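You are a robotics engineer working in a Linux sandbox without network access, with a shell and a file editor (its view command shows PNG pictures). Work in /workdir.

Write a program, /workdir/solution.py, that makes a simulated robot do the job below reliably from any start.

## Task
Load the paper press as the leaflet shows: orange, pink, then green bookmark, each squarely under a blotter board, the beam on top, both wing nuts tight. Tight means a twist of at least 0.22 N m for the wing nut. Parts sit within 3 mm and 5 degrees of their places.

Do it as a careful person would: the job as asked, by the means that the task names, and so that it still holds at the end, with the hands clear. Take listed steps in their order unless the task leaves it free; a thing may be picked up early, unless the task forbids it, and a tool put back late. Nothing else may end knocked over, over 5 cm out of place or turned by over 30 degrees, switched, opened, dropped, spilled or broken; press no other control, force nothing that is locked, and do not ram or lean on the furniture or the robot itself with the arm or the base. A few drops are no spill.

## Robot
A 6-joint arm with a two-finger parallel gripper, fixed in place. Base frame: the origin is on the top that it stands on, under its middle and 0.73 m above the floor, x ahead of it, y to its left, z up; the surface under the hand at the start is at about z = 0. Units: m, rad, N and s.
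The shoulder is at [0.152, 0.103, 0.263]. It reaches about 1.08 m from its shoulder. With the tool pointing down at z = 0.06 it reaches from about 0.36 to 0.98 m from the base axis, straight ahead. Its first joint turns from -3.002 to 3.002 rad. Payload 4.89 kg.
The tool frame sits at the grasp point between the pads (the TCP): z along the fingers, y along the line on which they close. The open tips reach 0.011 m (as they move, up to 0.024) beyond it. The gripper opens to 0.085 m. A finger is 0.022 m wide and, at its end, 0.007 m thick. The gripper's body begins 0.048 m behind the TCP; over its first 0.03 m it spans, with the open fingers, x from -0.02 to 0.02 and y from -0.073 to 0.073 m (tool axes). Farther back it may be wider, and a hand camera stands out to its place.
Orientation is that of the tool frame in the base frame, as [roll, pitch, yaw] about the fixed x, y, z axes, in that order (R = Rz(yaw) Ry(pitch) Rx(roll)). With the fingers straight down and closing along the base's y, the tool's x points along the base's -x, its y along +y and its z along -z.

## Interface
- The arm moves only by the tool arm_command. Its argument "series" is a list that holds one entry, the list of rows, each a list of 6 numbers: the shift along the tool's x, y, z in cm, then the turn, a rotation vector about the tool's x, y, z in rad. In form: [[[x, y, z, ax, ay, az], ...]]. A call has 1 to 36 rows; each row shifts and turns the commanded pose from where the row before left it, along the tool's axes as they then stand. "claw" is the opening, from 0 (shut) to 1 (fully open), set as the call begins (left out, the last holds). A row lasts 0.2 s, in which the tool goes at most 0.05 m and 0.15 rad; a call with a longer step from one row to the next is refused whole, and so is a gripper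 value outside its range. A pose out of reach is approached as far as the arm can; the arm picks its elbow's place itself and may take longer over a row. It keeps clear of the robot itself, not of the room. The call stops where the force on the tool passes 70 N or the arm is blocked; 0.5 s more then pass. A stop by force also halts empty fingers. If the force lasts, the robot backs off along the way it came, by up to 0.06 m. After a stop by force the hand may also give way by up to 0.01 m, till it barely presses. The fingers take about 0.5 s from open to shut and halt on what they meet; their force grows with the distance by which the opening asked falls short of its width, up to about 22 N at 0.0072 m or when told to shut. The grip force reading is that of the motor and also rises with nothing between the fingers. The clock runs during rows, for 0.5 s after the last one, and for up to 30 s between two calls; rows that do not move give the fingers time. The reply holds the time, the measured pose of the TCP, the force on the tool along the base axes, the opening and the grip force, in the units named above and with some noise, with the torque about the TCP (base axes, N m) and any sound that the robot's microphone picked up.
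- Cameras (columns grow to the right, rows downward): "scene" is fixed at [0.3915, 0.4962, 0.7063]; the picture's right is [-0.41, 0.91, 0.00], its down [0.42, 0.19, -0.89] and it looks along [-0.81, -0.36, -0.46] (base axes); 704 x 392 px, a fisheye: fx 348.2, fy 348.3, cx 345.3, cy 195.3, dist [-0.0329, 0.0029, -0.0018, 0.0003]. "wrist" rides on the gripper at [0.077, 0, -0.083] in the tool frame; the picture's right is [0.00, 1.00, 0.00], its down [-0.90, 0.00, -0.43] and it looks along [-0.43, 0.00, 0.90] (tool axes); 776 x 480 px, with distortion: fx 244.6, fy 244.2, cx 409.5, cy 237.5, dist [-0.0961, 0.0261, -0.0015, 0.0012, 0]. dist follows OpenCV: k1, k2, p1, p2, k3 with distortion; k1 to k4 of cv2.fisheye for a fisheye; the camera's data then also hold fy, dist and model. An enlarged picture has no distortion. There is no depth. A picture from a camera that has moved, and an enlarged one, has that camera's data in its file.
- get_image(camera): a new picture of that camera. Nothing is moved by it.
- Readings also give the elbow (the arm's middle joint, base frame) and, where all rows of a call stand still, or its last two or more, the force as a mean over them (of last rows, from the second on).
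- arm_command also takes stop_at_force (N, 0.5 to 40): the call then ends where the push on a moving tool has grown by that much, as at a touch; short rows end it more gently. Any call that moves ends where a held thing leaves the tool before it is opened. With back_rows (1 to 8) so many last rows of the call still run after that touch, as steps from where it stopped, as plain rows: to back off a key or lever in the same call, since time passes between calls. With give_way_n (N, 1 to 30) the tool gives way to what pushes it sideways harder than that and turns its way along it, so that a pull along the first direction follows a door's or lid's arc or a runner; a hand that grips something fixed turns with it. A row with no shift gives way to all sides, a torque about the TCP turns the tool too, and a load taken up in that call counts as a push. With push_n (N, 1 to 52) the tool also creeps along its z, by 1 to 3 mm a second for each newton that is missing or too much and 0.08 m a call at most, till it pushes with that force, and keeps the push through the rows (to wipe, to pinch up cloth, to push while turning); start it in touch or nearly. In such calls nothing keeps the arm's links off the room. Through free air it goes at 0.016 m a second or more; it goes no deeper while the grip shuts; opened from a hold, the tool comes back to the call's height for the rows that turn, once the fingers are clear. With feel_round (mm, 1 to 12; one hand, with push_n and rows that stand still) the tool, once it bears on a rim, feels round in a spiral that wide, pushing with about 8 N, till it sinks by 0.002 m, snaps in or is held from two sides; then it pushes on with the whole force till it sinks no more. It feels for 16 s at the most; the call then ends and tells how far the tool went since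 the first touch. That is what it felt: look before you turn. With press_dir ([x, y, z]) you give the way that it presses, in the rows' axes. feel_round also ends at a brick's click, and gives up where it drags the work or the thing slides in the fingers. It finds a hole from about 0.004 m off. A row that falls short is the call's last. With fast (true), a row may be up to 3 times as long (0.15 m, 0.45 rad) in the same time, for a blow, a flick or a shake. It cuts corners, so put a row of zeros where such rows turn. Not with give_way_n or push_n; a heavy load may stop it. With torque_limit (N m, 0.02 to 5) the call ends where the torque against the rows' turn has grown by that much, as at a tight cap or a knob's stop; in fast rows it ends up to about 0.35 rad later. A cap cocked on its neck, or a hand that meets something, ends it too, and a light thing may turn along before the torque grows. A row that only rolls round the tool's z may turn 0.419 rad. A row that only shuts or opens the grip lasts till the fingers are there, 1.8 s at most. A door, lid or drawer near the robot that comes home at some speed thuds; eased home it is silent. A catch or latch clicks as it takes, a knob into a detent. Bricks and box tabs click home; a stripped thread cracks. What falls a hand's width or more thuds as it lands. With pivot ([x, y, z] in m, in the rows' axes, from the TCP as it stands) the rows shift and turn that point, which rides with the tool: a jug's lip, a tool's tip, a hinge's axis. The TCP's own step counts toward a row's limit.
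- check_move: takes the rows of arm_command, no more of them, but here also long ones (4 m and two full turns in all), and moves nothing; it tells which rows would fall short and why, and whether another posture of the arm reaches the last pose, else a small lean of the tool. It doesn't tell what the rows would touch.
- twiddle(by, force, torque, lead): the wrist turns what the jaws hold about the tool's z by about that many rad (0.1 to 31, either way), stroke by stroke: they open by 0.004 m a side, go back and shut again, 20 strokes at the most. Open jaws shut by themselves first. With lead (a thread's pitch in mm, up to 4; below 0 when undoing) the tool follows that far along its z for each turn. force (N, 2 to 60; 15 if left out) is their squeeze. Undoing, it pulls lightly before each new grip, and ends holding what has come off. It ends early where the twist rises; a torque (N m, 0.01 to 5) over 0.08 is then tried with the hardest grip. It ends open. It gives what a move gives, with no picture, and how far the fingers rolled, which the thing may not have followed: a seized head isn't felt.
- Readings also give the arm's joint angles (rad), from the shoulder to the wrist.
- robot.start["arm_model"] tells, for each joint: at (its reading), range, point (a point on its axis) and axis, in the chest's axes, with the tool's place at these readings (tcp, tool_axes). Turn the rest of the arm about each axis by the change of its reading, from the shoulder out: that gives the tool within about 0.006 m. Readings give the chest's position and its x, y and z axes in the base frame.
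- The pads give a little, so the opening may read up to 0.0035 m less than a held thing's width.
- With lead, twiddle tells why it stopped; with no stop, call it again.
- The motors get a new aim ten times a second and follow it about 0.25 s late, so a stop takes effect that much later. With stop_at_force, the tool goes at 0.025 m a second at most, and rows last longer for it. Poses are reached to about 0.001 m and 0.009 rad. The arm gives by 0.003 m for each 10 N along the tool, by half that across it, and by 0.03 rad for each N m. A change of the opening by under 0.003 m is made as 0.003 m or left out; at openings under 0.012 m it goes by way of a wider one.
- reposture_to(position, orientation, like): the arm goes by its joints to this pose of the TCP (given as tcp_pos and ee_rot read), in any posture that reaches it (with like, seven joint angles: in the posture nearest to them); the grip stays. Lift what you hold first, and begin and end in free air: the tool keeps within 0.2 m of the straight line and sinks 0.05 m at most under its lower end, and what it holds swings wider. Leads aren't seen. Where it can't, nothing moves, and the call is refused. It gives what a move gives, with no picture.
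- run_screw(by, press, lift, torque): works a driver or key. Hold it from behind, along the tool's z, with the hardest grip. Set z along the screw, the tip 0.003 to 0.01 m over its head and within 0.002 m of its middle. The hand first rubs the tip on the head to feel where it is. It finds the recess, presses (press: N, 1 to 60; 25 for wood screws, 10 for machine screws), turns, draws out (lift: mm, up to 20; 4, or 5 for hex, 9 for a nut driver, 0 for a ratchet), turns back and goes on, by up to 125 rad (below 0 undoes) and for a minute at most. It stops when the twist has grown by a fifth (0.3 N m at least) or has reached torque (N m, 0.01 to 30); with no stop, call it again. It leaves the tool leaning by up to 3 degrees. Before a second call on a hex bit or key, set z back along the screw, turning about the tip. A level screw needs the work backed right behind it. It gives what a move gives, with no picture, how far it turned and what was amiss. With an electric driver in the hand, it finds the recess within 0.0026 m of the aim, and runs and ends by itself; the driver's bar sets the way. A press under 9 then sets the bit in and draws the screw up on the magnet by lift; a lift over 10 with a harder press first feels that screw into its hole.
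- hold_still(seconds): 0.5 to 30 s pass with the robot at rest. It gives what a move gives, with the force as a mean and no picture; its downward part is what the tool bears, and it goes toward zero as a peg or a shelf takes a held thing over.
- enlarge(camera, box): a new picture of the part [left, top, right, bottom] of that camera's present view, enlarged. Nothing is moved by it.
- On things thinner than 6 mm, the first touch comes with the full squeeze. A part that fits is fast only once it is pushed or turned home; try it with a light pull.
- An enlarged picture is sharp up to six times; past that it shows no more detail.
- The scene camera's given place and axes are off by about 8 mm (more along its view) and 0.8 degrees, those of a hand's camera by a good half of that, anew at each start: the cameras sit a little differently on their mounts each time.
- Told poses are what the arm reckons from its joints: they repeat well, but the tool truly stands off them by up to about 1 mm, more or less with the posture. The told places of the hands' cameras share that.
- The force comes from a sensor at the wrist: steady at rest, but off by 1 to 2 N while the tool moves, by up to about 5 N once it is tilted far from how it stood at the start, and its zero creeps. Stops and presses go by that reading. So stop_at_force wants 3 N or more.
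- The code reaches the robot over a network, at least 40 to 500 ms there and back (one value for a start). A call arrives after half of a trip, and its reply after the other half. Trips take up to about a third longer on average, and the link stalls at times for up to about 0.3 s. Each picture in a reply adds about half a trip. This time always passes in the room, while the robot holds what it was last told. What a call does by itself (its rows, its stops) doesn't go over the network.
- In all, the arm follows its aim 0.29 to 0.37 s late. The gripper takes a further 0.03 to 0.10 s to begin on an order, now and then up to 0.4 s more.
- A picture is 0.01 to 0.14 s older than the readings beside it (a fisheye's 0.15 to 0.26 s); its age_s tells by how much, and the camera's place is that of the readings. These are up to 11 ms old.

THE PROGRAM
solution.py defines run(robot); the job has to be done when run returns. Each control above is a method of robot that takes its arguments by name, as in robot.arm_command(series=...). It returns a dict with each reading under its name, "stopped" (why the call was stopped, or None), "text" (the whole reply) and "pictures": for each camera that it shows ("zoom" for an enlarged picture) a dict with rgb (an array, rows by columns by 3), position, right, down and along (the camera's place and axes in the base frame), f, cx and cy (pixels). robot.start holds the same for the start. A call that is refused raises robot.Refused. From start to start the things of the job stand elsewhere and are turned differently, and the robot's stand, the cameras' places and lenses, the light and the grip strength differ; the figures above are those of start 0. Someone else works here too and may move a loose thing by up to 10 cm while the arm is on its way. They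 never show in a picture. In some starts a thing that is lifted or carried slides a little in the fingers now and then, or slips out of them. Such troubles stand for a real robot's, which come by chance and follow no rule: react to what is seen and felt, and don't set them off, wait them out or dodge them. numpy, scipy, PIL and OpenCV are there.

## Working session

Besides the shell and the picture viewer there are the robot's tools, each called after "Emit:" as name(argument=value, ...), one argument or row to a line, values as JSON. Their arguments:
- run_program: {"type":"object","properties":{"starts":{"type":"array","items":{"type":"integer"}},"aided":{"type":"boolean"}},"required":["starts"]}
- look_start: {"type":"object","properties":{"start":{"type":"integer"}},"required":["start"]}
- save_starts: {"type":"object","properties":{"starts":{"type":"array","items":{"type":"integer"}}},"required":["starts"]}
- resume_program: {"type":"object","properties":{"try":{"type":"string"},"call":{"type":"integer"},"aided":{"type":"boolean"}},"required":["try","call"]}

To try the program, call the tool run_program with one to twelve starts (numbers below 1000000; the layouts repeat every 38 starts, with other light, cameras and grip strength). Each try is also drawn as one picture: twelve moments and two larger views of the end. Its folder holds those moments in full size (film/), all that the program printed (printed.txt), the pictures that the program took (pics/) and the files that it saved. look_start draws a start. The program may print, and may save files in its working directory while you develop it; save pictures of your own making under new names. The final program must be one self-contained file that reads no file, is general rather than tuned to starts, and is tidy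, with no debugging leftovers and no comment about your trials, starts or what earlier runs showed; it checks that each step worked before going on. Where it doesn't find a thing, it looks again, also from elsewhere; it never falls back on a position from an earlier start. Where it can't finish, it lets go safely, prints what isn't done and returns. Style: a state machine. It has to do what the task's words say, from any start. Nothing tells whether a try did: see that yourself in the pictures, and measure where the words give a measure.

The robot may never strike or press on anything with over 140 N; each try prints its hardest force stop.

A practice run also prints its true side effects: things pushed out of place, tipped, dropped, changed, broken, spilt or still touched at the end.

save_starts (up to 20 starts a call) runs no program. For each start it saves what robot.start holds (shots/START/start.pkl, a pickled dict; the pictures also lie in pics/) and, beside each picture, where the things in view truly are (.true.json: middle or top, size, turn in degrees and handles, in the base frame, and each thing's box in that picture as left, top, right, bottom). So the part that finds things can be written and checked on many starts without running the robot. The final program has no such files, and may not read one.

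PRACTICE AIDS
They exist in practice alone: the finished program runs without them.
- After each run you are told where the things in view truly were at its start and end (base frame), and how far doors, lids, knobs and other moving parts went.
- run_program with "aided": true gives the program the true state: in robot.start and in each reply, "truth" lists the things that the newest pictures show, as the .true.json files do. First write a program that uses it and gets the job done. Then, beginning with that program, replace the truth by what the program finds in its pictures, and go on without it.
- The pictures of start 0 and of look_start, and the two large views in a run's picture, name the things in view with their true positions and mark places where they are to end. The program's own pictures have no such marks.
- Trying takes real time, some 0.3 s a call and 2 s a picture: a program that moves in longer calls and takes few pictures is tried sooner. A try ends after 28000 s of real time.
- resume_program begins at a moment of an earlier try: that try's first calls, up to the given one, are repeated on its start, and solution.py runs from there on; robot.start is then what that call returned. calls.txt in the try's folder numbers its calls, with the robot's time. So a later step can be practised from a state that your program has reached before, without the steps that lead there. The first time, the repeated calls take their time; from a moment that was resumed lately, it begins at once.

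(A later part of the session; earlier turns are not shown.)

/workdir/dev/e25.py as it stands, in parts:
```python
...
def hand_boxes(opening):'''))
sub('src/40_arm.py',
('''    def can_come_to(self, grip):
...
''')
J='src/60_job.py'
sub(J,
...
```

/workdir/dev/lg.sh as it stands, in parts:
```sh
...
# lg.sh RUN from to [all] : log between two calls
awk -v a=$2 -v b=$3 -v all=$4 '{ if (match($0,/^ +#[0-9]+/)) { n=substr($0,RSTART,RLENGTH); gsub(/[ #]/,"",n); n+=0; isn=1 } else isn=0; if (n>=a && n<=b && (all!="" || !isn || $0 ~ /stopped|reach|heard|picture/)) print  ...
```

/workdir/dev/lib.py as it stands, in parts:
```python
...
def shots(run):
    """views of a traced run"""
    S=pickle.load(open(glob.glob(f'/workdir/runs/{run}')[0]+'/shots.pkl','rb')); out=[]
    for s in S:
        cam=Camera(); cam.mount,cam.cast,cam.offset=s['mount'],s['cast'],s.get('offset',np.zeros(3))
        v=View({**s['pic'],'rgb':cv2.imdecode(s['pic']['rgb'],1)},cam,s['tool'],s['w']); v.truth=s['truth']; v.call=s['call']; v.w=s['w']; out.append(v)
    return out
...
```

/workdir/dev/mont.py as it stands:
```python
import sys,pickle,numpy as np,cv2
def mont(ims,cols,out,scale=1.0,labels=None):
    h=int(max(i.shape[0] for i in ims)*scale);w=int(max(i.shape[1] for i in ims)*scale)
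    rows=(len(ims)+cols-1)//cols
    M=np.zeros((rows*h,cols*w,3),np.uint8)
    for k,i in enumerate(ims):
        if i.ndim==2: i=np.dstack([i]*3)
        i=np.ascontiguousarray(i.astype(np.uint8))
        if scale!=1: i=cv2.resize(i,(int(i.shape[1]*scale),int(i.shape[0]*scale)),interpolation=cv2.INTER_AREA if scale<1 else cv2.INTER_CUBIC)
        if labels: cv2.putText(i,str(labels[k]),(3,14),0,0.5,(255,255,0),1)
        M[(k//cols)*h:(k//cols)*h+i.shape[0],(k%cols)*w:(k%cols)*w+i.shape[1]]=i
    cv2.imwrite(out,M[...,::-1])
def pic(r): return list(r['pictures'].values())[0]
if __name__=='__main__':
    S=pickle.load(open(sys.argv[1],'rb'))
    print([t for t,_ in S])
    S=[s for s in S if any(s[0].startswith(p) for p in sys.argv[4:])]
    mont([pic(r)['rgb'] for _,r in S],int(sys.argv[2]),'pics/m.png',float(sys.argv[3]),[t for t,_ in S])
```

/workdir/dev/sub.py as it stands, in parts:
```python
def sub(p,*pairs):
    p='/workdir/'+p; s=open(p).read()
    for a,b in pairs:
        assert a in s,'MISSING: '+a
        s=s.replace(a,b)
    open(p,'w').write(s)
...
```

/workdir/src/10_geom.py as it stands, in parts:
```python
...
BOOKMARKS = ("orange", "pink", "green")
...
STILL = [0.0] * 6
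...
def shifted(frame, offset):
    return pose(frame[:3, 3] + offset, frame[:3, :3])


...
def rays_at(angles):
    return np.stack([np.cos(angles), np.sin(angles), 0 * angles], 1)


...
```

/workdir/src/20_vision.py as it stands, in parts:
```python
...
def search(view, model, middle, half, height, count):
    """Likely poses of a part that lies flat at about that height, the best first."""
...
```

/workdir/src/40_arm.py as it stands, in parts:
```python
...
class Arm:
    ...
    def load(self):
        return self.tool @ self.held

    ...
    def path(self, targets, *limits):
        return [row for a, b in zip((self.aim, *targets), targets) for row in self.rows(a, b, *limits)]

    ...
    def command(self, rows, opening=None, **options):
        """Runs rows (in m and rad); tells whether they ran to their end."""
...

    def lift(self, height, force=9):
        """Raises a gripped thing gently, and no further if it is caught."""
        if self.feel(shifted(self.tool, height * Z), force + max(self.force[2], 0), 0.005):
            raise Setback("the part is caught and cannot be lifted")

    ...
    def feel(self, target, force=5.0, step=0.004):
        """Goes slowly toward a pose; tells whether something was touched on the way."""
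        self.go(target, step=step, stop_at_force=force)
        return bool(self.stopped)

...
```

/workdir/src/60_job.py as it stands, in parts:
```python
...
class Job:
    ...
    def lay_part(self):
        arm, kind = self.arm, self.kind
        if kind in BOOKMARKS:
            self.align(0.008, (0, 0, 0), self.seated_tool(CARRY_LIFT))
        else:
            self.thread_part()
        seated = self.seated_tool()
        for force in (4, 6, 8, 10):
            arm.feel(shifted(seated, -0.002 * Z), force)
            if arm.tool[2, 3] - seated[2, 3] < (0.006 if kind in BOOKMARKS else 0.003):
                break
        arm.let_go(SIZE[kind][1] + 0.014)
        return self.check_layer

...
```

```bash
cd /workdir && for s in 176 179 185 155; do n=$(grep -n "STATE lay_part" runs/047_start$s/log.txt | tail -1 | cut -d: -f1); echo "--- $s"; sed -n "$n,$((n+32))p" runs/047_start$s/log.txt | sed 's/the force on the tool changed by as much as was asked.*/FORCE/' | cut -c1-170; done
```

```text
--- 176
== STATE lay_part at call 328
> lay_part
> thread_part
> align 0.0360 [0. 0. 0.] (396.4 -538.4 130.4|0.5 -0.1 92.8) (254.7 -545.1 130.4|0.2 -0.1 92.6)
      #329 t478.8 (254.3 -545.1 122.7|0.5 -0.1 92.8) w44.0 g26.1 F[ 0.7 -0.5 -0.4] Tz0.010 q6 0.06 
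      #330 picture 110
  < measure_held 0.0012 (0.8 0.2 9.4|-0.0 -0.7 -0.0) (0.5s)
      #331 t480.6 (255.4 -545.2 122.3|0.5 -0.1 92.8) w44.0 g26.5 F[ 0.6  0.1 -0.5] Tz0.010 q6 0.06 
      #332 picture 111
  < measure_held 0.0004 (0.8 0.4 9.5|0.1 -0.5 -0.2) (0.7s)
  < align None  (1.2s)
      #333 t483.3 (255.6 -545.5 113.1|0.3 -0.8 92.8) w44.0 g26.6 F[ 0.5  0.4 -0.4] Tz-0.010 q6 0.06 
      #334 picture 112
  < measure_held 0.0006 (0.9 0.2 9.5|0.4 -0.8 0.1) (0.7s)
  < thread_part None  (1.8s)
      #335 t486.4 (255.4 -546.1 92.5|-0.1 -0.6 92.9) w44.0 g26.6 F[ 0.5  1.3 -1.8] Tz0.010 q6 0.06 stopped in row 8: FORCE
      #336 t487.6 (255.4 -546.0 90.6|0.3 -1.1 92.9) w44.0 g26.7 F[ 0.   0.6 -0.1] Tz0.010 q6 0.06 stopped in row 3: FORCE
      #337 t488.9 (255.4 -546.0 90.2|0.3 -1.0 92.9) w44.0 g26.7 F[0.  0.6 0.4] Tz0.000 q6 0.06 stopped in row 3: FORCE
      #338 t490.2 (255.7 -546.1 89.6|0.1 -0.7 92.9) w44.0 g26.7 F[ 0.3 -0.1  0.1] Tz-0.010 q6 0.06 stopped in row 3: FORCE
      #339 t491.2 (255.7 -546.0 89.7|0.2 -0.8 92.9) w44.0 g26.5 F[0.1 0.4 0.2] Tz0.000 q6 0.06 
      #340 t493.1 (255.7 -546.0 89.7|0.2 -0.8 92.9) w58.3 g0.1 F[ 0.   0.6 -0.4] Tz0.000 q6 0.06 mean force: [-0.09, 0.62, -0.34]
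  < lay_part check_layer  (1.9s)
== STATE check_layer at call 340
> check_layer
      #341 t494.4 (256.2 -562.6 164.6|-0.4 -0.1 92.9) w70.4 g0.0 F[ 0.2  0.  -0.4] Tz-0.020 q6 0.06 
      #342 picture 113
  < check_press View (255.3 -545.2 29.3|0.0 0.0 92.9) (0.1s)
  < is_outlined True  (0.0s)
  < is_seated True  (0.0s)
  < check_layer choose  (0.1s)
== STATE find_nut at call 342
> find_nut
> inspect_nut [  61. -520.   10.]
--- 179
== STATE lay_part at call 253
> lay_part
> thread_part
> align 0.0360 [0. 0. 0.] (388.5 -569.6 131.4|0.2 -0.4 82.6) (247.9 -551.4 131.4|-0.1 -0.3 82.7)
      #254 t363.6 (247.9 -551.5 123.0|0.2 -0.4 82.6) w43.9 g21.7 F[ 0.5 -0.3 -1. ] Tz0.030 q6 0.23 
      #255 picture 82
  < measure_held 0.0011 (0.7 -0.3 10.1|0.2 -0.3 0.3) (0.1s)
      #256 t364.8 (248.0 -551.5 124.0|0.2 -0.4 83.1) w43.9 g21.4 F[ 0.3 -0.6 -1.4] Tz0.020 q6 0.22 
      #257 t365.8 (248.9 -551.8 123.4|0.2 -0.4 83.1) w43.9 g21.3 F[ 0.2 -0.4 -1.2] Tz0.010 q6 0.22 
      #258 picture 83
  < measure_held 0.0000 (0.6 -0.3 10.1|0.2 -0.3 0.3) (0.1s)
  < align None  (0.1s)
      #259 t368.0 (248.1 -552.2 113.8|0.2 -0.4 83.1) w43.9 g21.7 F[ 0.4 -0.1 -0.8] Tz0.010 q6 0.22 
      #260 picture 84
  < measure_held 0.0003 (0.6 -0.1 10.1|0.2 -0.4 0.2) (0.6s)
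  < thread_part None  (0.7s)
      #261 t370.7 (248.1 -551.6 92.7|0.2 -0.4 83.0) w43.9 g21.8 F[ 0.4 -0.1  0. ] Tz0.020 q6 0.22 stopped in row 8: FORCE
      #262 t371.8 (248.2 -551.5 91.7|0.1 -0.3 83.1) w43.9 g21.8 F[0.6 0.2 0.3] Tz0.020 q6 0.22 stopped in row 2: FORCE
      #263 t372.9 (248.2 -551.6 91.3|0.1 -0.3 83.0) w43.9 g21.5 F[ 0.5 -0.4  0.8] Tz0.020 q6 0.22 stopped in row 3: FORCE
      #264 t374.1 (248.2 -551.5 91.2|0.1 -0.3 83.0) w43.9 g21.9 F[ 0.9 -0.6  1.6] Tz0.010 q6 0.22 stopped in row 3: FORCE
      #265 t374.9 (248.2 -551.4 91.3|0.1 -0.3 83.0) w43.9 g22.5 F[ 1.  -0.6  0.7] Tz0.020 q6 0.22 
      #266 t376.4 (248.2 -551.4 91.2|0.1 -0.3 83.0) w58.4 g0.1 F[ 0.8 -0.6  0.1] Tz0.030 q6 0.22 mean force: [0.8, -0.39, 0.25]
  < lay_part check_layer  (0.7s)
== STATE check_layer at call 266
> check_layer
      #267 t377.6 (246.5 -569.2 164.5|-0.1 -0.1 82.6) w70.4 g0.1 F[ 0.6 -0.5 -0.7] Tz0.010 q6 0.22 
      #268 picture 85
  < check_press View (248.4 -551.2 29.6|0.0 0.0 82.6) (0.1s)
  < is_outlined True  (0.0s)
  < is_seated True  (0.0s)
  < check_layer choose  (0.1s)
== STATE find_nut at call 268
> find_nut
--- 185
== STATE lay_part at call 274
> lay_part
> thread_part
> align 0.0360 [0. 0. 0.] (388.1 -530.5 130.7|0.2 -0.4 89.9) (246.1 -530.2 130.7|0.3 -0.4 90.3)
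      #275 t431.6 (245.6 -529.7 122.7|0.4 -0.2 90.5) w43.9 g27.6 F[ 1.2 -0.3 -1.2] Tz0.010 q6 0.09 
      #276 t432.8 (245.7 -529.6 122.7|0.3 -0.3 90.5) w43.9 g28.1 F[ 1.2 -0.4 -1. ] Tz0.000 q6 0.09 
      #277 t433.9 (246.4 -530.6 122.8|0.3 -0.3 90.5) w43.9 g27.9 F[ 0.5  0.6 -1.2] Tz0.020 q6 0.09 
      #278 picture 85
  < measure_held 0.0008 (0.4 -0.8 9.4|0.2 -0.6 0.3) (0.1s)
      #279 t435.4 (246.3 -530.6 122.9|0.2 -1.0 90.0) w43.9 g27.3 F[ 0.9 -0.3 -1.4] Tz0.010 q6 0.09 
      #280 t436.6 (246.3 -530.6 123.6|0.2 -0.8 90.1) w43.9 g27.4 F[ 1.5  0.1 -1.6] Tz0.020 q6 0.09 
      #281 picture 86
  < measure_held 0.0005 (0.7 -0.9 9.5|0.3 -0.9 0.3) (0.1s)
  < align None  (0.2s)
      #282 t439.1 (246.1 -530.8 113.5|0.3 -0.9 90.1) w43.9 g27.5 F[-0.4  0.1 -0.7] Tz0.040 q6 0.09 
      #283 picture 87
  < measure_held 0.0006 (0.3 -0.7 9.3|0.4 -0.6 0.2) (0.1s)
  < thread_part None  (0.3s)
      #284 t441.7 (246.4 -530.6 91.5|0.5 -1.0 90.0) w43.9 g28.5 F[0.2 0.3 0.1] Tz0.020 q6 0.09 stopped in row 9: FORCE
      #285 t443.0 (246.1 -530.6 90.6|0.4 -0.9 90.0) w43.9 g27.6 F[ 0.2 -0.4  0.9] Tz0.010 q6 0.09 stopped in row 3: FORCE
      #286 t444.3 (246.1 -530.6 90.6|0.4 -0.9 90.0) w43.9 g27.2 F[0.7 0.2 0.5] Tz0.000 q6 0.09 stopped in row 3: FORCE
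      #287 t445.7 (246.1 -530.6 90.5|0.4 -0.9 90.0) w43.9 g27.7 F[0.4 0.3 1.6] Tz0.020 q6 0.09 stopped in row 3: FORCE
      #288 t446.6 (246.1 -530.6 90.6|0.4 -0.9 90.0) w43.9 g26.9 F[0.5 0.3 0.2] Tz0.010 q6 0.09 
      #289 t448.2 (246.1 -530.6 90.6|0.4 -0.9 90.0) w58.3 g0.0 F[ 0.5  0.3 -0.2] Tz0.020 q6 0.09 mean force: [0.39, 0.11, -0.11]
  < lay_part check_layer  (0.3s)
== STATE check_layer at call 289
> check_layer
      #290 t449.6 (245.8 -548.4 164.6|0.4 0.1 90.0) w70.3 g0.0 F[ 1.2 -0.1 -0.4] Tz-0.010 q6 0.09 
      #291 picture 88
  < check_press View (245.4 -530.2 29.8|0.0 0.0 90.1) (0.1s)
  < is_outlined True  (0.0s)
  < is_seated True  (0.0s)
  < check_layer choose  (0.1s)
--- 155
== STATE lay_part at call 250
> lay_part
> thread_part
> align 0.0360 [0. 0. 0.] (386.9 -522.5 131.3|-0.2 0.1 93.2) (245.5 -530.6 131.3|0.5 -0.7 93.3)
      #251 t438.2 (245.6 -530.5 123.6|0.7 -0.8 93.4) w44.1 g29.6 F[ 0.3  0.4 -0.4] Tz-0.010 q6 0.04 
      #252 picture 82
  < measure_held 0.0005 (0.6 -0.1 9.6|0.2 -0.7 0.2) (0.1s)
  < align None  (0.1s)
      #253 t441.1 (245.6 -530.8 113.5|0.7 -0.8 93.3) w44.1 g29.6 F[ 0.6  0.3 -0.4] Tz0.000 q6 0.04 
      #254 picture 83
  < measure_held 0.0006 (0.7 0.2 9.8|0.2 -0.9 0.1) (0.1s)
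  < thread_part None  (0.1s)
      #255 t444.1 (246.1 -530.2 86.2|0.4 -0.6 93.4) w44.1 g29.6 F[-0.1  0.1  2. ] Tz-0.010 q6 0.04 
      #256 t445.2 (246.1 -530.2 86.2|0.4 -0.6 93.4) w44.1 g29.5 F[0.1 0.2 2. ] Tz-0.010 q6 0.04 
      #257 t446.9 (246.1 -530.0 85.9|0.6 -1.1 93.3) w58.3 g0.1 F[0.1 0.2 1. ] Tz0.000 q6 0.04 mean force: [0.15, 0.2, 1.08]
  < lay_part check_layer  (0.2s)
== STATE check_layer at call 257
> check_layer
      #258 t448.4 (245.8 -548.0 164.8|0.2 -0.3 93.4) w70.5 g0.0 F[0.3 0.1 0. ] Tz-0.030 q6 0.03 
      #259 picture 84
  < check_press View (245.9 -529.8 29.7|0.0 0.0 93.2) (0.1s)
  < is_outlined True  (0.0s)
  < is_seated True  (0.0s)
  < check_layer choose  (0.1s)
== STATE find_nut at call 259
> find_nut
> inspect_nut [  59. -528.   10.]
      #260 t450.9 (98.4 -587.4 134.7|0.1 -0.1 90.2) w85.1 g0.1 F[0.4 0.  0.5] Tz-0.020 q6 -0.17 
      #261 picture 85
      #262 t452.8 (18.6 -587.7 134.9|-0.1 -0.1 89.8) w85.1 g0.1 F[0.6 0.1 0.5] Tz-0.020 q6 -0.30 
      #263 picture 86
      #264 t455.0 (59.2 -497.0 134.5|0.0 0.0 89.8) w85.1 g0.1 F[-0.2 -0.2  0.5] Tz-0.030 q6 -0.27 
      #265 picture 87
```

```bash
cd /workdir && cat dev/lib.py dev/st.py | head -60; cat > dev/lay_stops.py <<'EOF'
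import glob,re,sys
# for each lay_part of a board or the beam: the tool heights of the stops after thread_part
for d in sorted(glob.glob('/workdir/runs/04[0-9]_*'))+sorted(glob.glob('/workdir/runs/03[0-9]_*')):
    try: L=open(d+'/log.txt').read().split('\n')
    except: continue
    for i,l in enumerate(L):
        if l.startswith('  < thread_part'):
            zs=[];j=i+1
            while j<len(L) and L[j].startswith('      #'):
                m=re.search(r'\(([-\d.]+) ([-\d.]+) ([-\d.]+)\|.*w([\d.]+)',L[j])
                if m and 'stopped' in L[j]: zs.append(float(m[3])); w=float(m[4])
                j+=1
            if len(zs)>1: print(d.split('/')[-1],'beam' if w<50 else 'board',zs)
EOF
python dev/lay_stops.py; grep -c "< thread_part" runs/04*/log.txt runs/03*/log.txt | awk -F: '{s+=$2} END {print s}'
```

```text
import sys,glob,pickle,time
sys.path.insert(0,'/workdir/dev')
for _f in sorted(glob.glob('/workdir/src/*.py')): exec(compile(open(_f).read(),_f,'exec'))
from mont import mont,pic
np.set_printoptions(precision=2,suppress=True,linewidth=170)
def mkview(r,cam): return View(pic(r),cam,pose(*r['tool']),r.get('w',.085))
def draw(view,fits,scale=1):
    im=cv2.resize(np.clip(view.rgb,0,255).astype(np.uint8),None,fx=scale,fy=scale)
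    for f in fits:
        for m in f.matches:
            if m.view is view:
                u=view.project(apply(f.frame,m.points));ag=m.agree(f.frame)
                for p,a,v in zip(u,ag,m.visible): cv2.circle(im,tuple(np.round((p+.5)*scale-.5).astype(int)),1,(0,255,0) if a else (255,0,0) if v else (0,0,255),-1)
    return im
def data():
    for f in sorted(glob.glob('/workdir/runs/012_*/shots.pkl')): yield int(f.split('start')[1].split('/')[0]),pickle.load(open(f,'rb'))
NAME={'press base':'base','blotter board':'board','press beam':'beam','beam rest':'beam rest','orange bookmark':'orange','pink bookmark':'pink','green bookmark':'green'}
def truth(T,kind):
    return [flat_pose([*t['centre'][:2],{'base':.03,'beam rest':.008}.get(kind,t['foot_top_z'][1])],np.radians(t['yaw'])) for t in T if NAME.get(t['name'])==kind]
def shots(run):
    """views of a traced run"""
    S=pickle.load(open(glob.glob(f'/workdir/runs/{run}')[0]+'/shots.pkl','rb')); out=[]
    for s in S:
        cam=Camera(); cam.mount,cam.cast,cam.offset=s['mount'],s['cast'],s.get('offset',np.zeros(3))
        v=View({**s['pic'],'rgb':cv2.imdecode(s['pic']['rgb'],1)},cam,s['tool'],s['w']); v.truth=s['truth']; v.call=s['call']; v.w=s['w']; out.append(v)
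    return out
def F6(x,y,z,a,b,c): return pose(np.array([x,y,z])/1e3,turn(np.radians([a,b,c])))
def view_from(s):
    cam=Camera(); cam.mount,cam.cast,cam.offset=s['mount'],s['cast'],s.get('offset',np.zeros(3))
    v=View({**s['pic'],'rgb':cv2.imdecode(s['pic']['rgb'],1)},cam,s['tool'],s['w']); v.truth=s['truth']; v.call=s['call']; v.w=s['w']; return v
exec(open('/workdir/dev/lib.py').read())
def thaw(o):
    if isinstance(o,tuple) and len(o)==3 and isinstance(o[0],str) and o[0]=='OBJ':
        x=object.__new__(globals()[o[1]]); x.__dict__.update({k:thaw(v) for k,v in o[2].items()}); return x
    return o
def state(run,call,name=None):
    S=[x for x in pickle.load(open(f'/workdir/runs/{run}/states.pkl','rb')) if x[0]==call and (name is None or x[1]==name)]
    return thaw(S[-1][2])
def fr(f): return '(%.1f %.1f %.1f|%.1f %.1f %.1f)'%(*(f[:3,3]*1e3),*np.degrees(rotvec_of(f[:3,:3] if f[2,2]>-.2 else f[:3,:3]@np.diag([1.,-1,-1]))))
042_start56 beam [95.8, 94.9, 92.0]
042_start70 board [89.5, 82.3]
042_start75 board [88.0, 81.8]
044_start129 board [89.7, 84.2]
047_start170 board [66.5, 66.3]
047_start170 beam [96.5, 95.7, 95.9, 90.1]
047_start176 beam [92.5, 90.6, 90.2, 89.6]
047_start179 beam [92.7, 91.7, 91.3, 91.2]
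047_start185 board [86.5, 82.6]
047_start185 beam [91.5, 90.6, 90.6, 90.5]
035_start11 board [83.0, 64.0]
035_start12 board [82.7, 82.2]
036_start20 board [60.7, 60.7, 60.7, 60.7]
038_start17 board [86.7, 82.0]
038_start5 board [84.4, 82.6, 81.4]
214
```

```bash
cd /workdir && cat > dev/t_wedge.py <<'EOF'
exec(open('/workdir/dev/st.py').read())
for run,calls in (('047_start176',(332,334,342)),('047_start179',(258,260,268)),('047_start185',(281,283,291)),('047_start155',(252,254,259))):
    S=pickle.load(open(f'/workdir/runs/{run}/shots.pkl','rb'))
    for s in S:
        if s['call'] in calls:
            for t in s['truth']:
                if t['name'] in('press beam','press base'): print(run,s['call'],{k:v for k,v in t.items() if k not in('box',)})
EOF
python dev/t_wedge.py | cut -c1-330
```

```text
047_start176 332 {'name': 'press base', 'centre': [0.254, -0.546, 0.046], 'size': [0.25, 0.09, 0.092], 'yaw': -87.0, 'tilt': 0, 'foot_top_z': [0.0, 0.092]}
047_start176 332 {'name': 'press beam', 'centre': [0.255, -0.545, 0.106], 'size': [0.23, 0.044, 0.018], 'yaw': -87.0, 'tilt': 0, 'foot_top_z': [0.096, 0.116]}
047_start176 334 {'name': 'press base', 'centre': [0.254, -0.546, 0.046], 'size': [0.25, 0.09, 0.092], 'yaw': -87.0, 'tilt': 0, 'foot_top_z': [0.0, 0.092]}
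047_start176 334 {'name': 'press beam', 'centre': [0.255, -0.546, 0.097], 'size': [0.23, 0.044, 0.018], 'yaw': -87.0, 'tilt': 1, 'foot_top_z': [0.086, 0.107]}
047_start176 342 {'name': 'press base', 'centre': [0.254, -0.546, 0.046], 'size': [0.25, 0.09, 0.092], 'yaw': -87.0, 'tilt': 0, 'foot_top_z': [0.0, 0.092]}
047_start176 342 {'name': 'press beam', 'centre': [0.255, -0.546, 0.074], 'size': [0.23, 0.044, 0.018], 'yaw': -87.0, 'tilt': 3, 'foot_top_z': [0.06, 0.089]}
047_start179 258 {'name': 'press base', 'centre': [0.249, -0.551, 0.046], 'size': [0.25, 0.09, 0.092], 'yaw': -97.0, 'tilt': 0, 'foot_top_z': [0.0, 0.092]}
047_start179 258 {'name': 'press beam', 'centre': [0.25, -0.552, 0.106], 'size': [0.23, 0.044, 0.018], 'yaw': -97.0, 'tilt': 0, 'foot_top_z': [0.096, 0.116]}
047_start179 260 {'name': 'press base', 'centre': [0.249, -0.551, 0.046], 'size': [0.25, 0.09, 0.092], 'yaw': -97.0, 'tilt': 0, 'foot_top_z': [0.0, 0.092]}
047_start179 260 {'name': 'press beam', 'centre': [0.249, -0.552, 0.096], 'size': [0.23, 0.044, 0.018], 'yaw': -97.0, 'tilt': 0, 'foot_top_z': [0.086, 0.106]}
047_start179 268 {'name': 'press base', 'centre': [0.249, -0.551, 0.046], 'size': [0.25, 0.09, 0.092], 'yaw': -97.0, 'tilt': 0, 'foot_top_z': [0.0, 0.092]}
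047_start179 268 {'name': 'press beam', 'centre': [0.249, -0.551, 0.074], 'size': [0.23, 0.044, 0.018], 'yaw': -97.0, 'tilt': 3, 'foot_top_z': [0.06, 0.089]}
047_start185 281 {'name': 'press base', 'centre': [0.245, -0.53, 0.046], 'size': [0.25, 0.09, 0.092], 'yaw': -90.0, 'tilt': 0, 'foot_top_z': [0.0, 0.092]}
047_start185 281 {'name': 'press beam', 'centre': [0.246, -0.53, 0.106], 'size': [0.23, 0.044, 0.018], 'yaw': -90.0, 'tilt': 1, 'foot_top_z': [0.096, 0.117]}
047_start185 283 {'name': 'press base', 'centre': [0.245, -0.53, 0.046], 'size': [0.25, 0.09, 0.092], 'yaw': -90.0, 'tilt': 0, 'foot_top_z': [0.0, 0.092]}
047_start185 283 {'name': 'press beam', 'centre': [0.246, -0.53, 0.096], 'size': [0.23, 0.044, 0.018], 'yaw': -90.0, 'tilt': 1, 'foot_top_z': [0.085, 0.107]}
047_start185 291 {'name': 'press base', 'centre': [0.245, -0.53, 0.046], 'size': [0.25, 0.09, 0.092], 'yaw': -90.0, 'tilt': 0, 'foot_top_z': [0.0, 0.092]}
047_start185 291 {'name': 'press beam', 'centre': [0.246, -0.53, 0.074], 'size': [0.23, 0.044, 0.018], 'yaw': -90.0, 'tilt': 3, 'foot_top_z': [0.06, 0.089]}
047_start155 252 {'name': 'press base', 'centre': [0.246, -0.53, 0.046], 'size': [0.25, 0.09, 0.092], 'yaw': -87.0, 'tilt': 0, 'foot_top_z': [0.0, 0.092]}
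047_start155 252 {'name': 'press beam', 'centre': [0.245, -0.53, 0.106], 'size': [0.23, 0.044, 0.018], 'yaw': -87.0, 'tilt': 1, 'foot_top_z': [0.095, 0.117]}
047_start155 254 {'name': 'press base', 'centre': [0.246, -0.53, 0.046], 'size': [0.25, 0.09, 0.092], 'yaw': -87.0, 'tilt': 0, 'foot_top_z': [0.0, 0.092]}
047_start155 254 {'name': 'press beam', 'centre': [0.245, -0.531, 0.096], 'size': [0.23, 0.044, 0.018], 'yaw': -87.0, 'tilt': 1, 'foot_top_z': [0.085, 0.107]}
047_start155 259 {'name': 'press base', 'centre': [0.246, -0.53, 0.046], 'size': [0.25, 0.09, 0.092], 'yaw': -87.0, 'tilt': 0, 'foot_top_z': [0.0, 0.092]}
047_start155 259 {'name': 'press beam', 'centre': [0.246, -0.53, 0.069], 'size': [0.23, 0.044, 0.018], 'yaw': -87.0, 'tilt': 0, 'foot_top_z': [0.06, 0.078]}
```

```bash
cd /workdir && cat src/20_vision.py
```

```text
# ---------------------------------------------------------------- pictures

class Camera:
    """What is learnt about the hand camera: its error on the mount, its colour cast,
    and the offset of its told places from the tool's readings."""

    def __init__(self):
        self.mount, self.cast, self.offset = np.zeros(6), np.zeros(3), np.zeros(3)
        self.terms, self.gaps = 0.2 * np.eye(5)[:2], np.zeros(2)

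    def compare(self, position, tool):
        """Takes note of a told place; gives how far the tool has crept since its reading."""
        self.terms = np.vstack([self.terms, np.hstack([np.eye(3)[:, :2], tool[:3, :3]])])
        self.gaps = np.append(self.gaps, position - tool[:3, 3])
        solution = np.linalg.lstsq(self.terms, self.gaps, rcond=None)[0]
        self.offset[:2] = solution[:2]
        return self.gaps[-3:] - self.terms[-3:] @ solution


class View:
    """One picture of the hand camera, with the tool's pose when it was taken."""

    def __init__(self, picture, camera, tool, opening):
        self.camera, self.tool = camera, tool
        self.rgb = np.asarray(picture["rgb"], np.float32)
        left, _, right = np.linalg.svd(np.array([picture[k] for k in ("right", "down", "along")]).T)
        self.told = pose(picture["position"], left @ right)
        self.focal = np.array([picture["f"], picture.get("fy", picture["f"])], float)
        self.centre = np.array([picture["cx"], picture["cy"]], float) - 0.5
        self.dist = picture.get("dist")
        self.hidden = np.zeros(self.rgb.shape[:2], np.uint8)
        for low, high in hand_boxes(opening)[:-1]:
            self.hide(apply(tool, box_corners(low, high)))

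    @property
    def frame(self):
        return nudged(shifted(self.told, -self.camera.offset), self.camera.mount)

    def project(self, points):
        local = apply(inverse(self.frame), points)
        xy = np.clip(local[..., :2] / np.maximum(local[..., 2:], 1e-3), -4, 4)
        if self.dist is not None:
            k1, k2, p1, p2, k3 = self.dist
            x, y = xy[..., 0], xy[..., 1]
            r2 = x * x + y * y
            gain = 1 + r2 * (k1 + r2 * (k2 + r2 * k3))
            xy = np.stack([x * gain + 2 * p1 * x * y + p2 * (r2 + 2 * x * x),
                           y * gain + p1 * (r2 + 2 * y * y) + 2 * p2 * x * y], -1)
        return xy * self.focal + self.centre

    def sample(self, image, pixels):
        grid = np.asarray(pixels, np.float32).reshape(len(pixels), -1, 2)
        values = cv2.remap(image, grid, None, cv2.INTER_LINEAR, borderMode=cv2.BORDER_REPLICATE)
        return values.reshape(pixels.shape[:-1] + image.shape[2:])

    def hide(self, points):
        """Marks what a convex body covers in the picture."""
        blends = np.linspace(0, 1, 5)[:, None, None, None]
        points = (points[:, None] * blends + points[None] * (1 - blends)).reshape(-1, 3)
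        hull = cv2.convexHull(np.round(self.project(points)).astype(np.int32))
        cv2.fillConvexPoly(self.hidden, hull, 1)
        cv2.polylines(self.hidden, [hull], True, 1, 5)

    def sees(self, pixels, margin=3):
        height, width = self.hidden.shape
        inside = ((pixels >= margin) & (pixels <= (width - 1 - margin, height - 1 - margin))).all(-1)
        index = np.clip(np.round(pixels), 0, (width - 1, height - 1)).astype(int)
        return inside & (self.hidden[index[..., 1], index[..., 0]] == 0)

    def colour(self, rgb):
        """Logarithmic colour without the camera's cast."""
        return np.log(rgb + 8) - self.camera.cast

    def levels(self, rgb):
        """Colour on a scale that ends at 255 where the picture is overexposed."""
        return rgb * 255 / np.clip(np.percentile(self.rgb[::4, ::4], 99.5, axis=(0, 1)), 238, 255)

    def from_above(self, middle, half, height, step):
        """The plane at that height, redrawn as a map: colours, what is seen, the points."""
        xs, ys = (np.arange(c - h, c + h, step) for c, h in zip(middle[:2], np.broadcast_to(half, 2)))
        points = np.stack([*np.meshgrid(xs, ys), np.full((len(ys), len(xs)), height)], -1)
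        pixels = self.project(points)
        blur = 0.45 * step * self.focal[0] / max(self.frame[2, 3] - height, 0.05)
        smooth = cv2.GaussianBlur(self.rgb, (0, 0), max(blur, 0.5))
        return self.sample(smooth, pixels), self.sees(pixels), points


# ---------------------------------------------------------------- edge models

STEP, LINE = 0, 1
GLARE = "glare"


class Edges:
    """Points on a flat part's edges, each with the way off the part's face, its sort
    (a step in colour or a printed line) and the side or hole that it belongs to."""

    def __init__(self):
        self.rows, self.groups = [], 0

    def add(self, points, ways, sort, span):
        for point, way in zip(points, ways):
            self.rows.append((*point, *way, sort, span, self.groups))
        self.groups += 1
        table = np.array(self.rows)
        self.points, self.ways = table[:, :3], table[:, 3:6]
        self.sort, self.span, self.group = table[:, 6], table[:, 7], table[:, 8].astype(int)
        return self

    def rectangle(self, length, width, sort=STEP):
        for way, along, reach, run, count in ((Y, X, width, length, 22), (X, Y, length, width, 10)):
            steps = np.linspace(-1, 1, count)[:, None] * (run / 2 - 0.005)
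            for side in (-1, 1):
                self.add(side * way * reach / 2 + steps * along, [side * way] * count, sort, 1.8)
        return self

    def circles(self, x, y, z, radius, outward):
        rays = rays_at(np.arange(12) * np.pi / 6)
        for side in (-1, 1):
            self.add((side * x, y, z) + radius * rays, rays if outward else -rays, STEP, 0.4)
        return self

    def seen_in(self, view, frame):
        """The points, their pixels, the normals there and the pixels for each mm."""
        world, ways = apply(frame, self.points), self.ways @ frame[:3, :3].T
        pixels = view.project(world)
        along = view.project(world + MM * np.cross(frame[:3, 2], ways)) - pixels
        across = view.project(world + MM * ways) - pixels
        normals = unit(along[:, ::-1] * (1, -1))
        scale = (across * normals).sum(1)
        return (self.points, pixels, normals * np.sign(scale)[:, None], np.abs(scale) + 1e-6,
                along * self.span[:, None], self.sort, self.group)


MODEL = {kind: Edges().rectangle(*SIZE[kind][:2]) for kind in SIZE}
MODEL["base"] = Edges().rectangle(*BASE_RIM).rectangle(*OUTLINE, LINE)
MODEL["board"].rectangle(*OUTLINE, LINE).circles(STUD_X, 0, 0, HOLE_R, False)
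MODEL["beam"].circles(STUD_X, 0, 0, HOLE_R, False)
MODEL["outline"] = Edges().rectangle(*OUTLINE, LINE)


class PressEdges(Edges):
    """The base's rim, as far as a stack of that height leaves it in sight, and the tops of the studs."""

    def __init__(self, height):
        super().__init__()
        self.height = height
        self.rectangle(*BASE_RIM).circles(STUD_X, 0, STUD_TOP, 0.00305, True)

    def seen_in(self, view, frame):
        eye = apply(inverse(frame), view.frame[:3, 3])
        hidden = np.zeros(len(self.points), bool)
        for z in np.linspace(0, self.height, 6):
            passing = self.points + (eye - self.points) * z / eye[2]
            hidden |= (np.abs(passing[:, :2]) < (0.117, 0.031 if z < 0.032 else 0.025)).all(1)
        hidden &= self.points[:, 2] == 0
        return tuple(column[~hidden] for column in super().seen_in(view, frame))

    @staticmethod
    def merit(fit):
        """The lesser of two shares that the picture bears out: of the long sides, of the ends and studs."""
        matches = fit.matches[0]
        agree, is_end = matches.agree(fit.frame, 0.8), matches.group >= 2
        return min(agree[part].sum() / max(matches.visible[part].sum(), 20) for part in (is_end, ~is_end))


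class Matches:
    """Where the edges of a model are found in one picture, within reach (mm) of a pose."""

    def __init__(self, view, model, frame, reach):
        self.view = view
        self.points, pixels, self.normals, self.scale, along, self.sort, self.group = model.seen_in(view, frame)
        self.visible = view.sees(pixels)
        window = np.maximum(reach * self.scale, 1.5)
        limit = np.ceil(window[self.visible].max(initial=2)) + 8
        steps = np.arange(-limit, limit + 0.1, 0.5)
        grid = (pixels[:, None, None] + steps[:, None, None] * self.normals[:, None, None]
                + np.linspace(-1, 1, 5)[:, None] * along[:, None, None])
        profile = view.sample(view.rgb, grid).mean(2)
        profile = cv2.GaussianBlur(profile, (9, 1), 1.5)
        light = profile.mean(2)
        slope = np.gradient(profile, axis=1) * 2
        change = np.sqrt(slope.mean(2) ** 2 + 5 * slope.var(2))
        side = int(np.clip(2.4 * np.median(self.scale), 4, 10))
        valley = np.minimum(np.roll(light, side, 1), np.roll(light, -side, 1)) - light
        is_line = (self.sort == LINE)[:, None]
        response = np.where(is_line, -light, change)
        strength = np.where(is_line, valley / 2, change)
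        peak = (response >= np.roll(response, 1, 1)) & (response > np.roll(response, -1, 1))
        strength = np.where(peak & (np.abs(steps) <= window[:, None]), strength, 0)
        floor = 1.4 + 0.014 * light[:, len(steps) // 2]
        share = np.where(is_line, 0.8, 0.45)
        good = strength >= np.maximum(share * strength.max(1, keepdims=True), floor[:, None])
        first = np.clip(good.argmax(1), 1, len(steps) - 2)
        a, b, c = (response[np.arange(len(first)), first + k] for k in (-1, 0, 1))
        offset = steps[first] + 0.25 * (a - c) / np.minimum(a - 2 * b + c, -1e-6)
        self.found = self.visible & good.any(1)
        self.targets = pixels + np.where(self.found, offset, 0)[:, None] * self.normals

    def errors(self, frame):
        """How far each edge point lies off its find, in pixels."""
        return ((self.view.project(apply(frame, self.points)) - self.targets) * self.normals).sum(1)

    def agree(self, frame, tolerance):
        return self.found & (np.abs(self.errors(frame)) < np.maximum(tolerance * self.scale, 0.9))


def robust_solve(errors_of, spreads, softness, rounds=4):
    """Parameters that make the errors small.  spreads tell how far each may stray from 0;
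    errors well beyond softness count as outliers."""
    spreads = np.asarray(spreads, float)
    x, free = np.zeros(len(spreads)), np.flatnonzero(spreads)
    errors = errors_of(x)
    jacobian = np.stack([(errors_of(1e-5 * np.eye(len(x))[i]) - errors) / 1e-5 for i in free], 1)
    for _ in range(rounds):
        weights = 1 / (1 + (errors / softness) ** 2) ** 2
        normal = jacobian.T @ (jacobian * weights[:, None]) + np.diag(spreads[free] ** -2.0)
        x[free] -= np.linalg.solve(normal, jacobian.T @ (weights * errors) + x[free] / spreads[free] ** 2)
        errors = errors_of(x)
    return x


LYING = (0.02, 0.02, 0, 0, 0, 0.2)              # slides and turns in its plane only
LEVEL = (0.02, 0.02, 0.01, 0, 0, 0.2)           # and may lie higher or lower
FREE = (0.02, 0.02, 0.01, 0.1, 0.1, 0.2)
HELD = (0.02, 0.005, 0.01, 0.005, 0.1, 0.05)    # the pads leave it little room to roll


class Fit:
    """A model laid on the pictures, with the share of its edges that they bear out."""

    def __init__(self, views, model, frame, freedom, reaches=(5, 3, 1.5, 1), tolerance=0.5):
        for reach in reaches:
            matches = [Matches(view, model, frame, reach) for view in views]
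            softness = np.concatenate([np.maximum(0.5 * reach * m.scale, 0.7)[m.found] for m in matches])
            if len(softness) < 12:
                break
            frame = nudged(frame, robust_solve(
                lambda x: np.concatenate([m.errors(nudged(frame, x))[m.found] for m in matches]),
                freedom, softness))
        self.frame = frame
        self.matches = [Matches(view, model, frame, 1.2) for view in views]
        visible = np.concatenate([m.visible for m in self.matches])
        agree = np.concatenate([m.agree(frame, tolerance) for m in self.matches])
        group = np.concatenate([m.group for m in self.matches])
        self.seen = visible.mean() if len(visible) else 0.0
        plain = np.concatenate([m.sort == STEP for m in self.matches])      # a board's back has no print
        self.score = max(agree.sum() / max(visible.sum(), 1), 0.8 * agree[plain].sum() / max(visible[plain].sum(), 1))
        counts = np.bincount(group, visible)
        shares = np.bincount(group, agree) / np.maximum(counts, 1)
        self.sides, self.rim = shares[counts > 4], shares[:4][counts[:4] > 4]


def best_of(fits):
    return max(fits, key=lambda fit: fit.score)


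# ---------------------------------------------------------------- finding flat parts

def edge_field(rgb, seen):
    """Edge strength (0 to 1) times the doubled direction of the edge, as two planes."""
    colour = np.log(rgb + 12)
    colour = 3 * colour - 2 * colour.mean(2, keepdims=True)
    dx, dy = (cv2.Sobel(colour, cv2.CV_32F, i, 1 - i) / 8 for i in (1, 0))
    field = np.stack([(dx * dx - dy * dy).mean(2), (2 * dx * dy).mean(2)], -1)
    field /= (dx * dx + dy * dy).mean(2)[..., None] + 0.025 ** 2
    field *= cv2.erode(seen.astype(np.uint8), np.ones((3, 3)))[..., None]
    return cv2.GaussianBlur(field, (0, 0), 1.0)


def search(view, model, middle, half, height, count):
    """Likely poses of a part that lies flat at about that height, the best first."""
    step = 0.002
    rgb, seen, points = view.from_above(middle, np.add(half, 0.13), height, step)
    field = edge_field(rgb, seen)
    size = [cv2.getOptimalDFTSize(n + 70) for n in seen.shape]
    spectrum = np.fft.fft2(field[..., 0] + 1j * field[..., 1], size)
    weight = 1 / np.sqrt(np.bincount(model.group))[model.group]
    best, best_yaw = np.full(seen.shape, -1.0), np.zeros(seen.shape)
    for yaw in np.radians(np.arange(0, 180, 2.5)):
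        rotation = turn(Z * yaw)
        spots = np.round(model.points @ rotation.T / step).astype(int)
        ways = model.ways @ rotation.T
        pattern = np.zeros(size, np.complex64)
        np.add.at(pattern, (spots[:, 1], spots[:, 0]), weight * (ways[:, 0] + 1j * ways[:, 1]) ** 2)
        score = np.fft.ifft2(spectrum * np.fft.fft2(pattern).conj()).real[:seen.shape[0], :seen.shape[1]]
        best_yaw[score > best] = yaw
        best = np.maximum(best, score)
    best[(np.abs(points[..., :2] - middle[:2]) > half).any(-1)] = -1
    poses = []
    for _ in range(count):
        row, column = np.unravel_index(best.argmax(), best.shape)
        poses.append(flat_pose(points[row, column], best_yaw[row, column]))
        cv2.circle(best, (int(column), int(row)), 5, -1, -1)
    return poses


def bookmark_kind(view, rgb):
    """The bookmark that most of these pixels speak for; GLARE if they are washed out; else None."""
    levels = view.levels(rgb)
    telling = (levels[:, 1] < 248) | (levels[:, 2] < 242)
    (red, green, blue), (r, g, b) = view.colour(rgb[telling]).T, levels[telling].T
    clipped = levels[telling].max(1) > 248      # these keep only a faint tint
    votes = {"green": np.where(clipped, g - np.maximum(r, b) > 8,
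                               (green - red > 0.06) & (2 * green - red - blue > 0.1)),
             "pink": np.where(clipped, (r - g > 8) & (b - g > 4), (red - green > 0.06) & (blue - green > 0.04)),
             "orange": np.where(clipped, (r - g > -5) & (g - b > 8),
                                (red - green > -0.02) & (red - blue > 0.35) & (green - blue > 0.15))}
    kind = max(votes, key=lambda name: votes[name].sum())
    if votes[kind].sum() > max(0.4 * telling.sum(), 2):
        return kind
    return GLARE if telling.mean() < 0.1 else None


def face_pixels(view, frame, xs, ys):
    """What the picture shows at a grid of points on a part's top face."""
    pixels = view.project(apply(frame, [(x, y, 0) for x in xs for y in ys]))
    return view.sample(view.rgb, pixels)[view.sees(pixels)]


def face_colours(view, frame, xs, ys):
    return view.colour(face_pixels(view, frame, xs, ys))


def shows_blotter(view, frame):
    """Whether the blue of a blotter shows just inside any edge of a bookmark's outline."""
    along, across = np.linspace(-0.07, 0.07, 29), np.linspace(-0.02, 0.02, 17)
    beyond = face_pixels(view, frame, (-0.0795, 0.0795), across)[:, 1].max(initial=0)
    for xs, ys in ((along, [-0.0225]), (along, [0.0225]), ([-0.0725], across), ([0.0725], across)):
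        rgb = face_pixels(view, frame, xs, ys)
        red, green, blue = view.colour(rgb).T
        clipped = (rgb[:, 2] > 248) & (rgb[:, 1] < beyond + 5)      # a washed-out green is lighter than the blotter
        bluish = (rgb[:, 2] > rgb[:, 1] + 2) & ((blue - green > 0.12) | clipped) & (green - red > 0.03)
        if bluish.sum() > 0.35 * len(xs) * len(ys):
            return True
    return False


def looks_like(kind, view, frame, trusted=False):
    """Whether the colours inside a fitted outline are those of that kind of part.  A trusted
    bookmark passes where its colour is too pale to tell."""
    face = face_pixels(view, frame, np.linspace(-0.068, 0.068, 15), np.linspace(-0.018, 0.018, 5))
    if len(face) < 15:
        return False
    shade, (red, green, blue) = bookmark_kind(view, face), view.colour(face).T
    if kind in BOOKMARKS and shade == GLARE:
        # Green is the last one left, and no blotter goes on beyond its ends.
        beyond = face_pixels(view, frame, (-0.079, 0.079), np.linspace(-0.018, 0.018, 9))
        return trusted or (kind == BOOKMARKS[-1] and (beyond[:, 2] < 220).sum() > 13)
    if kind in BOOKMARKS:
        return shade == kind or (trusted and shade is None and np.median(blue - red) < 0)
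    if kind in ("base", "board"):
        return shade == GLARE or (shade is None and np.median(blue - red) > -0.15)
    return kind != "beam" or np.median(red - green) > -0.03


def has_all_edges(view, kind, frame, trusted):
    """Whether the picture shows an edge along each side of a bookmark's place; one that lies off its place
    covers a side of the printed frame.  A trusted bookmark needs no edge where the picture is washed out."""
    matches = Matches(view, MODEL[kind], frame, 2.4)
    washed_out = view.levels(view.sample(view.rgb, matches.targets))[:, 1] > 245
    telling = matches.visible & ~(washed_out & trusted)
    count, found = (np.bincount(matches.group, marks) for marks in (telling, telling & matches.found))
    return (found > 0.6 * count)[count > 4].all()


def has_holes(view, frame):
    """Whether the picture is dark where a board or the beam has its holes."""
    spots = np.array([-0.0015, 0, 0.0015])
    ends = [(face_colours(view, frame, x + spots, spots), face_colours(view, frame, x + spots, (-0.012, 0.012)))
            for x in (-STUD_X, STUD_X)]
    return all(np.median(hole) < np.median(wood) - 0.2 for hole, wood in ends if len(hole) and len(wood))


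def convincing(kind, view, fit):
    if fit.seen < 0.5 or len(fit.rim) < 3 or not looks_like(kind, view, fit.frame):
        return False
    if kind in BOOKMARKS:
        return fit.score > 0.72 and fit.rim.min() > 0.3 and not shows_blotter(view, fit.frame)
    outlined = (fit.rim < 0.3).sum() <= 1 and (fit.score > 0.6 or fit.rim.mean() > 0.8)
    return outlined and (kind == "base" or has_holes(view, fit.frame) or (kind == "board" and fit.score > 0.78))


def fit_part(views, kind, seed):
    """A flat part fitted from a seed: level where that suits the pictures, else aslant."""
    level = Fit(views, MODEL[kind], seed, LEVEL)
    if level.score > 0.88 or kind == "base":
        return level
    starts = [level.frame] + [seed @ pose(rotation=turn(X * roll)) for roll in (0.6, -0.6, 0.3, -0.3)]
    aslant = best_of(Fit(views, MODEL[kind], start, FREE, (8, 5, 5, 3, 1.5, 1)) for start in starts)
    return aslant if aslant.score > level.score + 0.1 else level


def likeliest_place(view, kind, frame):
    """The frame, unless a place close by suits the picture clearly better: the edges of a
    bookmark that lies askew are easily mixed up with the frame printed under it."""
    seeds = [frame] + search(view, MODEL[kind], frame[:3, 3], 0.025, frame[2, 3], 6)
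    given, *rivals = (Fit([view], MODEL[kind], seed, LYING, (3, 1.5, 1)) for seed in seeds)
    best = best_of(rivals)
    return same_way_round(best.frame, frame[:3, 0]) if best.score > max(given.score + 0.12, 0.8) else frame


def find_parts(view, kind, middle, half, heights):
    """All parts of a kind that the picture shows around a place, the clearest first."""
    fits = [fit_part([view], kind, seed) for height in heights
            for seed in search(view, MODEL[kind], np.asarray(middle), half, height, 12)
            if looks_like(kind, view, seed)]
    distinct = []
    for fit in sorted(fits, key=lambda fit: -fit.score):
        if (convincing(kind, view, fit) and -0.006 < fit.frame[2, 3] < 0.11
                and all(apart(fit.frame, other) > 0.025 for other in distinct)):
            distinct.append(same_way_round(fit.frame))
    return distinct


def colour_cast(view, middle):
    """The camera's colour cast, taken from the grey top around a place."""
    rgb, seen, _ = view.from_above(middle, (0.3, 0.4), 0, 0.004)
    colour = np.log(rgb[seen] + 8)
    return np.median(colour - colour.mean(1, keepdims=True), 0)


def calibrate(camera, views, frame):
    """Finds the camera's error on its mount from pictures of the base's printed outline taken
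    from several sides.  Gives the base's pose, or None where the pictures disagree."""
    matches, height = [], SIZE["base"][2]
    for view in views:
        seeds = search(view, MODEL["base"], frame[:3, 3], 0.03, height, 4)
        seeds = [Fit([view], MODEL["base"], same_way_round(seed, frame[:3, 0]), FREE, (8, 5, 3)).frame
                 for seed in seeds]
        best = best_of(Fit([view], MODEL["outline"], seed, FREE, (3, 1.5, 1)) for seed in seeds)
        if best.score > 0.8 and best.seen > 0.8 and best.sides.min() > 0.5:
            matches += best.matches
    if len(matches) < len(views) - 1:
        return None
    spreads = np.array([0.02, 0.02, 0.03, 0.04, 0.04, 0.04, 0.1, 0.1, 0.0005, 0, 0, 0.5])
    for softness in (50, 10, 2, 1, 1):
        mount = camera.mount.copy()
        frame = pose((*frame[:2, 3], height), frame[:3, :3])

        def errors_of(x):
            camera.mount = mount + x[:6]
            return np.concatenate([m.errors(nudged(frame, x[6:]))[m.found] for m in matches])

        x = robust_solve(errors_of, spreads, softness)
        camera.mount, frame = mount + x[:6], nudged(frame, x[6:])
    return frame if all(m.agree(frame, 0.8).mean() > 0.7 for m in matches) else None
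```

```bash
cd /workdir && cat dev/sub.py dev/x_stop.py dev/x_stop2.py build.py; cp -r src dev/src_v6; python - <<'EOF'
import sys; sys.path.insert(0,'dev')
from sub import *
sub('src/40_arm.py','''    def lift(self, height, force=9):''','''    def wiggle(self):
        """Works a held part off a ledge: goes round a small circle, pushing lightly."""
        circle = [shifted(self.aim, offset) for offset in 0.0014 * rays_at(np.arange(9) * np.pi / 4)]
        self.command(self.path([*circle, self.aim]) + [STILL] * 2, push_n=5)

    def lift(self, height, force=9):''')
sub('src/60_job.py','''        for force in (4, 6, 8, 10):
            arm.feel(shifted(seated, -0.002 * Z), force)
            if arm.tool[2, 3] - seated[2, 3] < (0.006 if kind in BOOKMARKS else 0.003):
                break
''','''        for force in (4, 5, 6, 8):
            arm.feel(shifted(seated, -0.002 * Z), force)
            if arm.tool[2, 3] - seated[2, 3] < (0.006 if kind in BOOKMARKS else 0.002):
                break
            if kind not in BOOKMARKS:
                arm.wiggle()
''')
EOF
python build.py 047_start176:328 047_start179:253 047_start185:274 dev/trace.py dev/x_stop.py; grep -n "STATE lay_part" runs/047_start170/log.txt
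```

```text
def sub(p,*pairs):
    p='/workdir/'+p; s=open(p).read()
    for a,b in pairs:
        assert a in s,'MISSING: '+a
        s=s.replace(a,b)
    open(p,'w').write(s)
def between(p,a,b,new):
    """replace from marker a up to (not incl.) marker b"""
    p='/workdir/'+p; s=open(p).read(); i=s.index(a); j=s.index(b,i) if b else len(s)
    open(p,'w').write(s[:i]+new+s[j:])
# dev: stop once one more layer than at the start lies in the press
_choose_=Job.choose; _L0=[]
def _choose3(s):
    if not _L0: _L0.append(_thaw(_RESUME[2]).layers)
    if s.layers>_L0[0]: return None
    return _choose_(s)
_choose3.__name__='choose'; Job.choose=_choose3
PATIENCE=30
# dev: stop at the first progress
_choose_=Job.choose; _L0=[]
def _choose3(s):
    if not _L0: _L0.append(_thaw(_RESUME[2]).progress)
    if s.progress>_L0[0]: return None
    return _choose_(s)
_choose3.__name__='choose'; Job.choose=_choose3
_sd=Job.screw_down
def _sd2(s): return None
Job.screw_down=_sd2
PATIENCE=25
"""build.py [extra.py ...] [RUN:call[:state] ...] : solution.py = src/*.py (+ test drivers) (+ states to resume from)"""
import sys,glob,pickle,base64,zlib
s=''.join(open(f).read() for f in sorted(glob.glob('/workdir/src/*.py')))
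R=[]
for a in sys.argv[1:]:
    if ':' in a:
        run,call,*name=a.split(':'); S=[x for x in pickle.load(open(f'/workdir/runs/{run}/states.pkl','rb')) if x[0]==int(call) and (not name or x[1]==name[0])][-1]
        print('resume',S[:2]); R.append(S)
if R: s+='\nimport pickle,base64,zlib\n_RESUMES=pickle.loads(zlib.decompress(base64.b64decode(%r)))\n'%base64.b64encode(zlib.compress(pickle.dumps(R)))
for f in sys.argv[1:]:
    if ':' not in f: s+='\n\n'+open(f).read()
open('/workdir/solution.py','w').write(s)
compile(s,'solution.py','exec')
print(len(s.splitlines()),'lines')
resume (328, 'lay_part')
resume (253, 'lay_part')
resume (274, 'lay_part')
2115 lines
306:== STATE lay_part at call 141
525:== STATE lay_part at call 175
709:== STATE lay_part at call 217
837:== STATE lay_part at call 244
960:== STATE lay_part at call 271
1091:== STATE lay_part at call 300
1219:== STATE lay_part at call 324Traceback (most recent call last):
  File "<stdin>", line 3, in <module>
  File "/workdir/dev/sub.py", line 3, in sub
    for a,b in pairs:
        ^^^
ValueError: too many values to unpack (expected 2)
```

```bash
cd /workdir && python - <<'EOF'
import sys; sys.path.insert(0,'dev')
from sub import *
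sub('src/40_arm.py',('''    def lift(self, height, force=9):''','''    def wiggle(self):
        """Works a held part off a ledge: goes round a small circle, pushing lightly."""
        circle = [shifted(self.aim, offset) for offset in 0.0014 * rays_at(np.arange(9) * np.pi / 4)]
        self.command(self.path([*circle, self.aim]) + [STILL] * 2, push_n=5)

    def lift(self, height, force=9):'''))
sub('src/60_job.py',('''        for force in (4, 6, 8, 10):
            arm.feel(shifted(seated, -0.002 * Z), force)
            if arm.tool[2, 3] - seated[2, 3] < (0.006 if kind in BOOKMARKS else 0.003):
                break
''','''        for force in (4, 5, 6, 8):
            arm.feel(shifted(seated, -0.002 * Z), force)
            if arm.tool[2, 3] - seated[2, 3] < (0.006 if kind in BOOKMARKS else 0.002):
                break
            if kind not in BOOKMARKS:
                arm.wiggle()
'''))
EOF
python build.py 047_start176:328 047_start179:253 047_start185:274 047_start170:324 dev/trace.py dev/x_stop.py
```

```text
resume (328, 'lay_part')
resume (253, 'lay_part')
resume (274, 'lay_part')
resume (324, 'lay_part')
2122 lines
```

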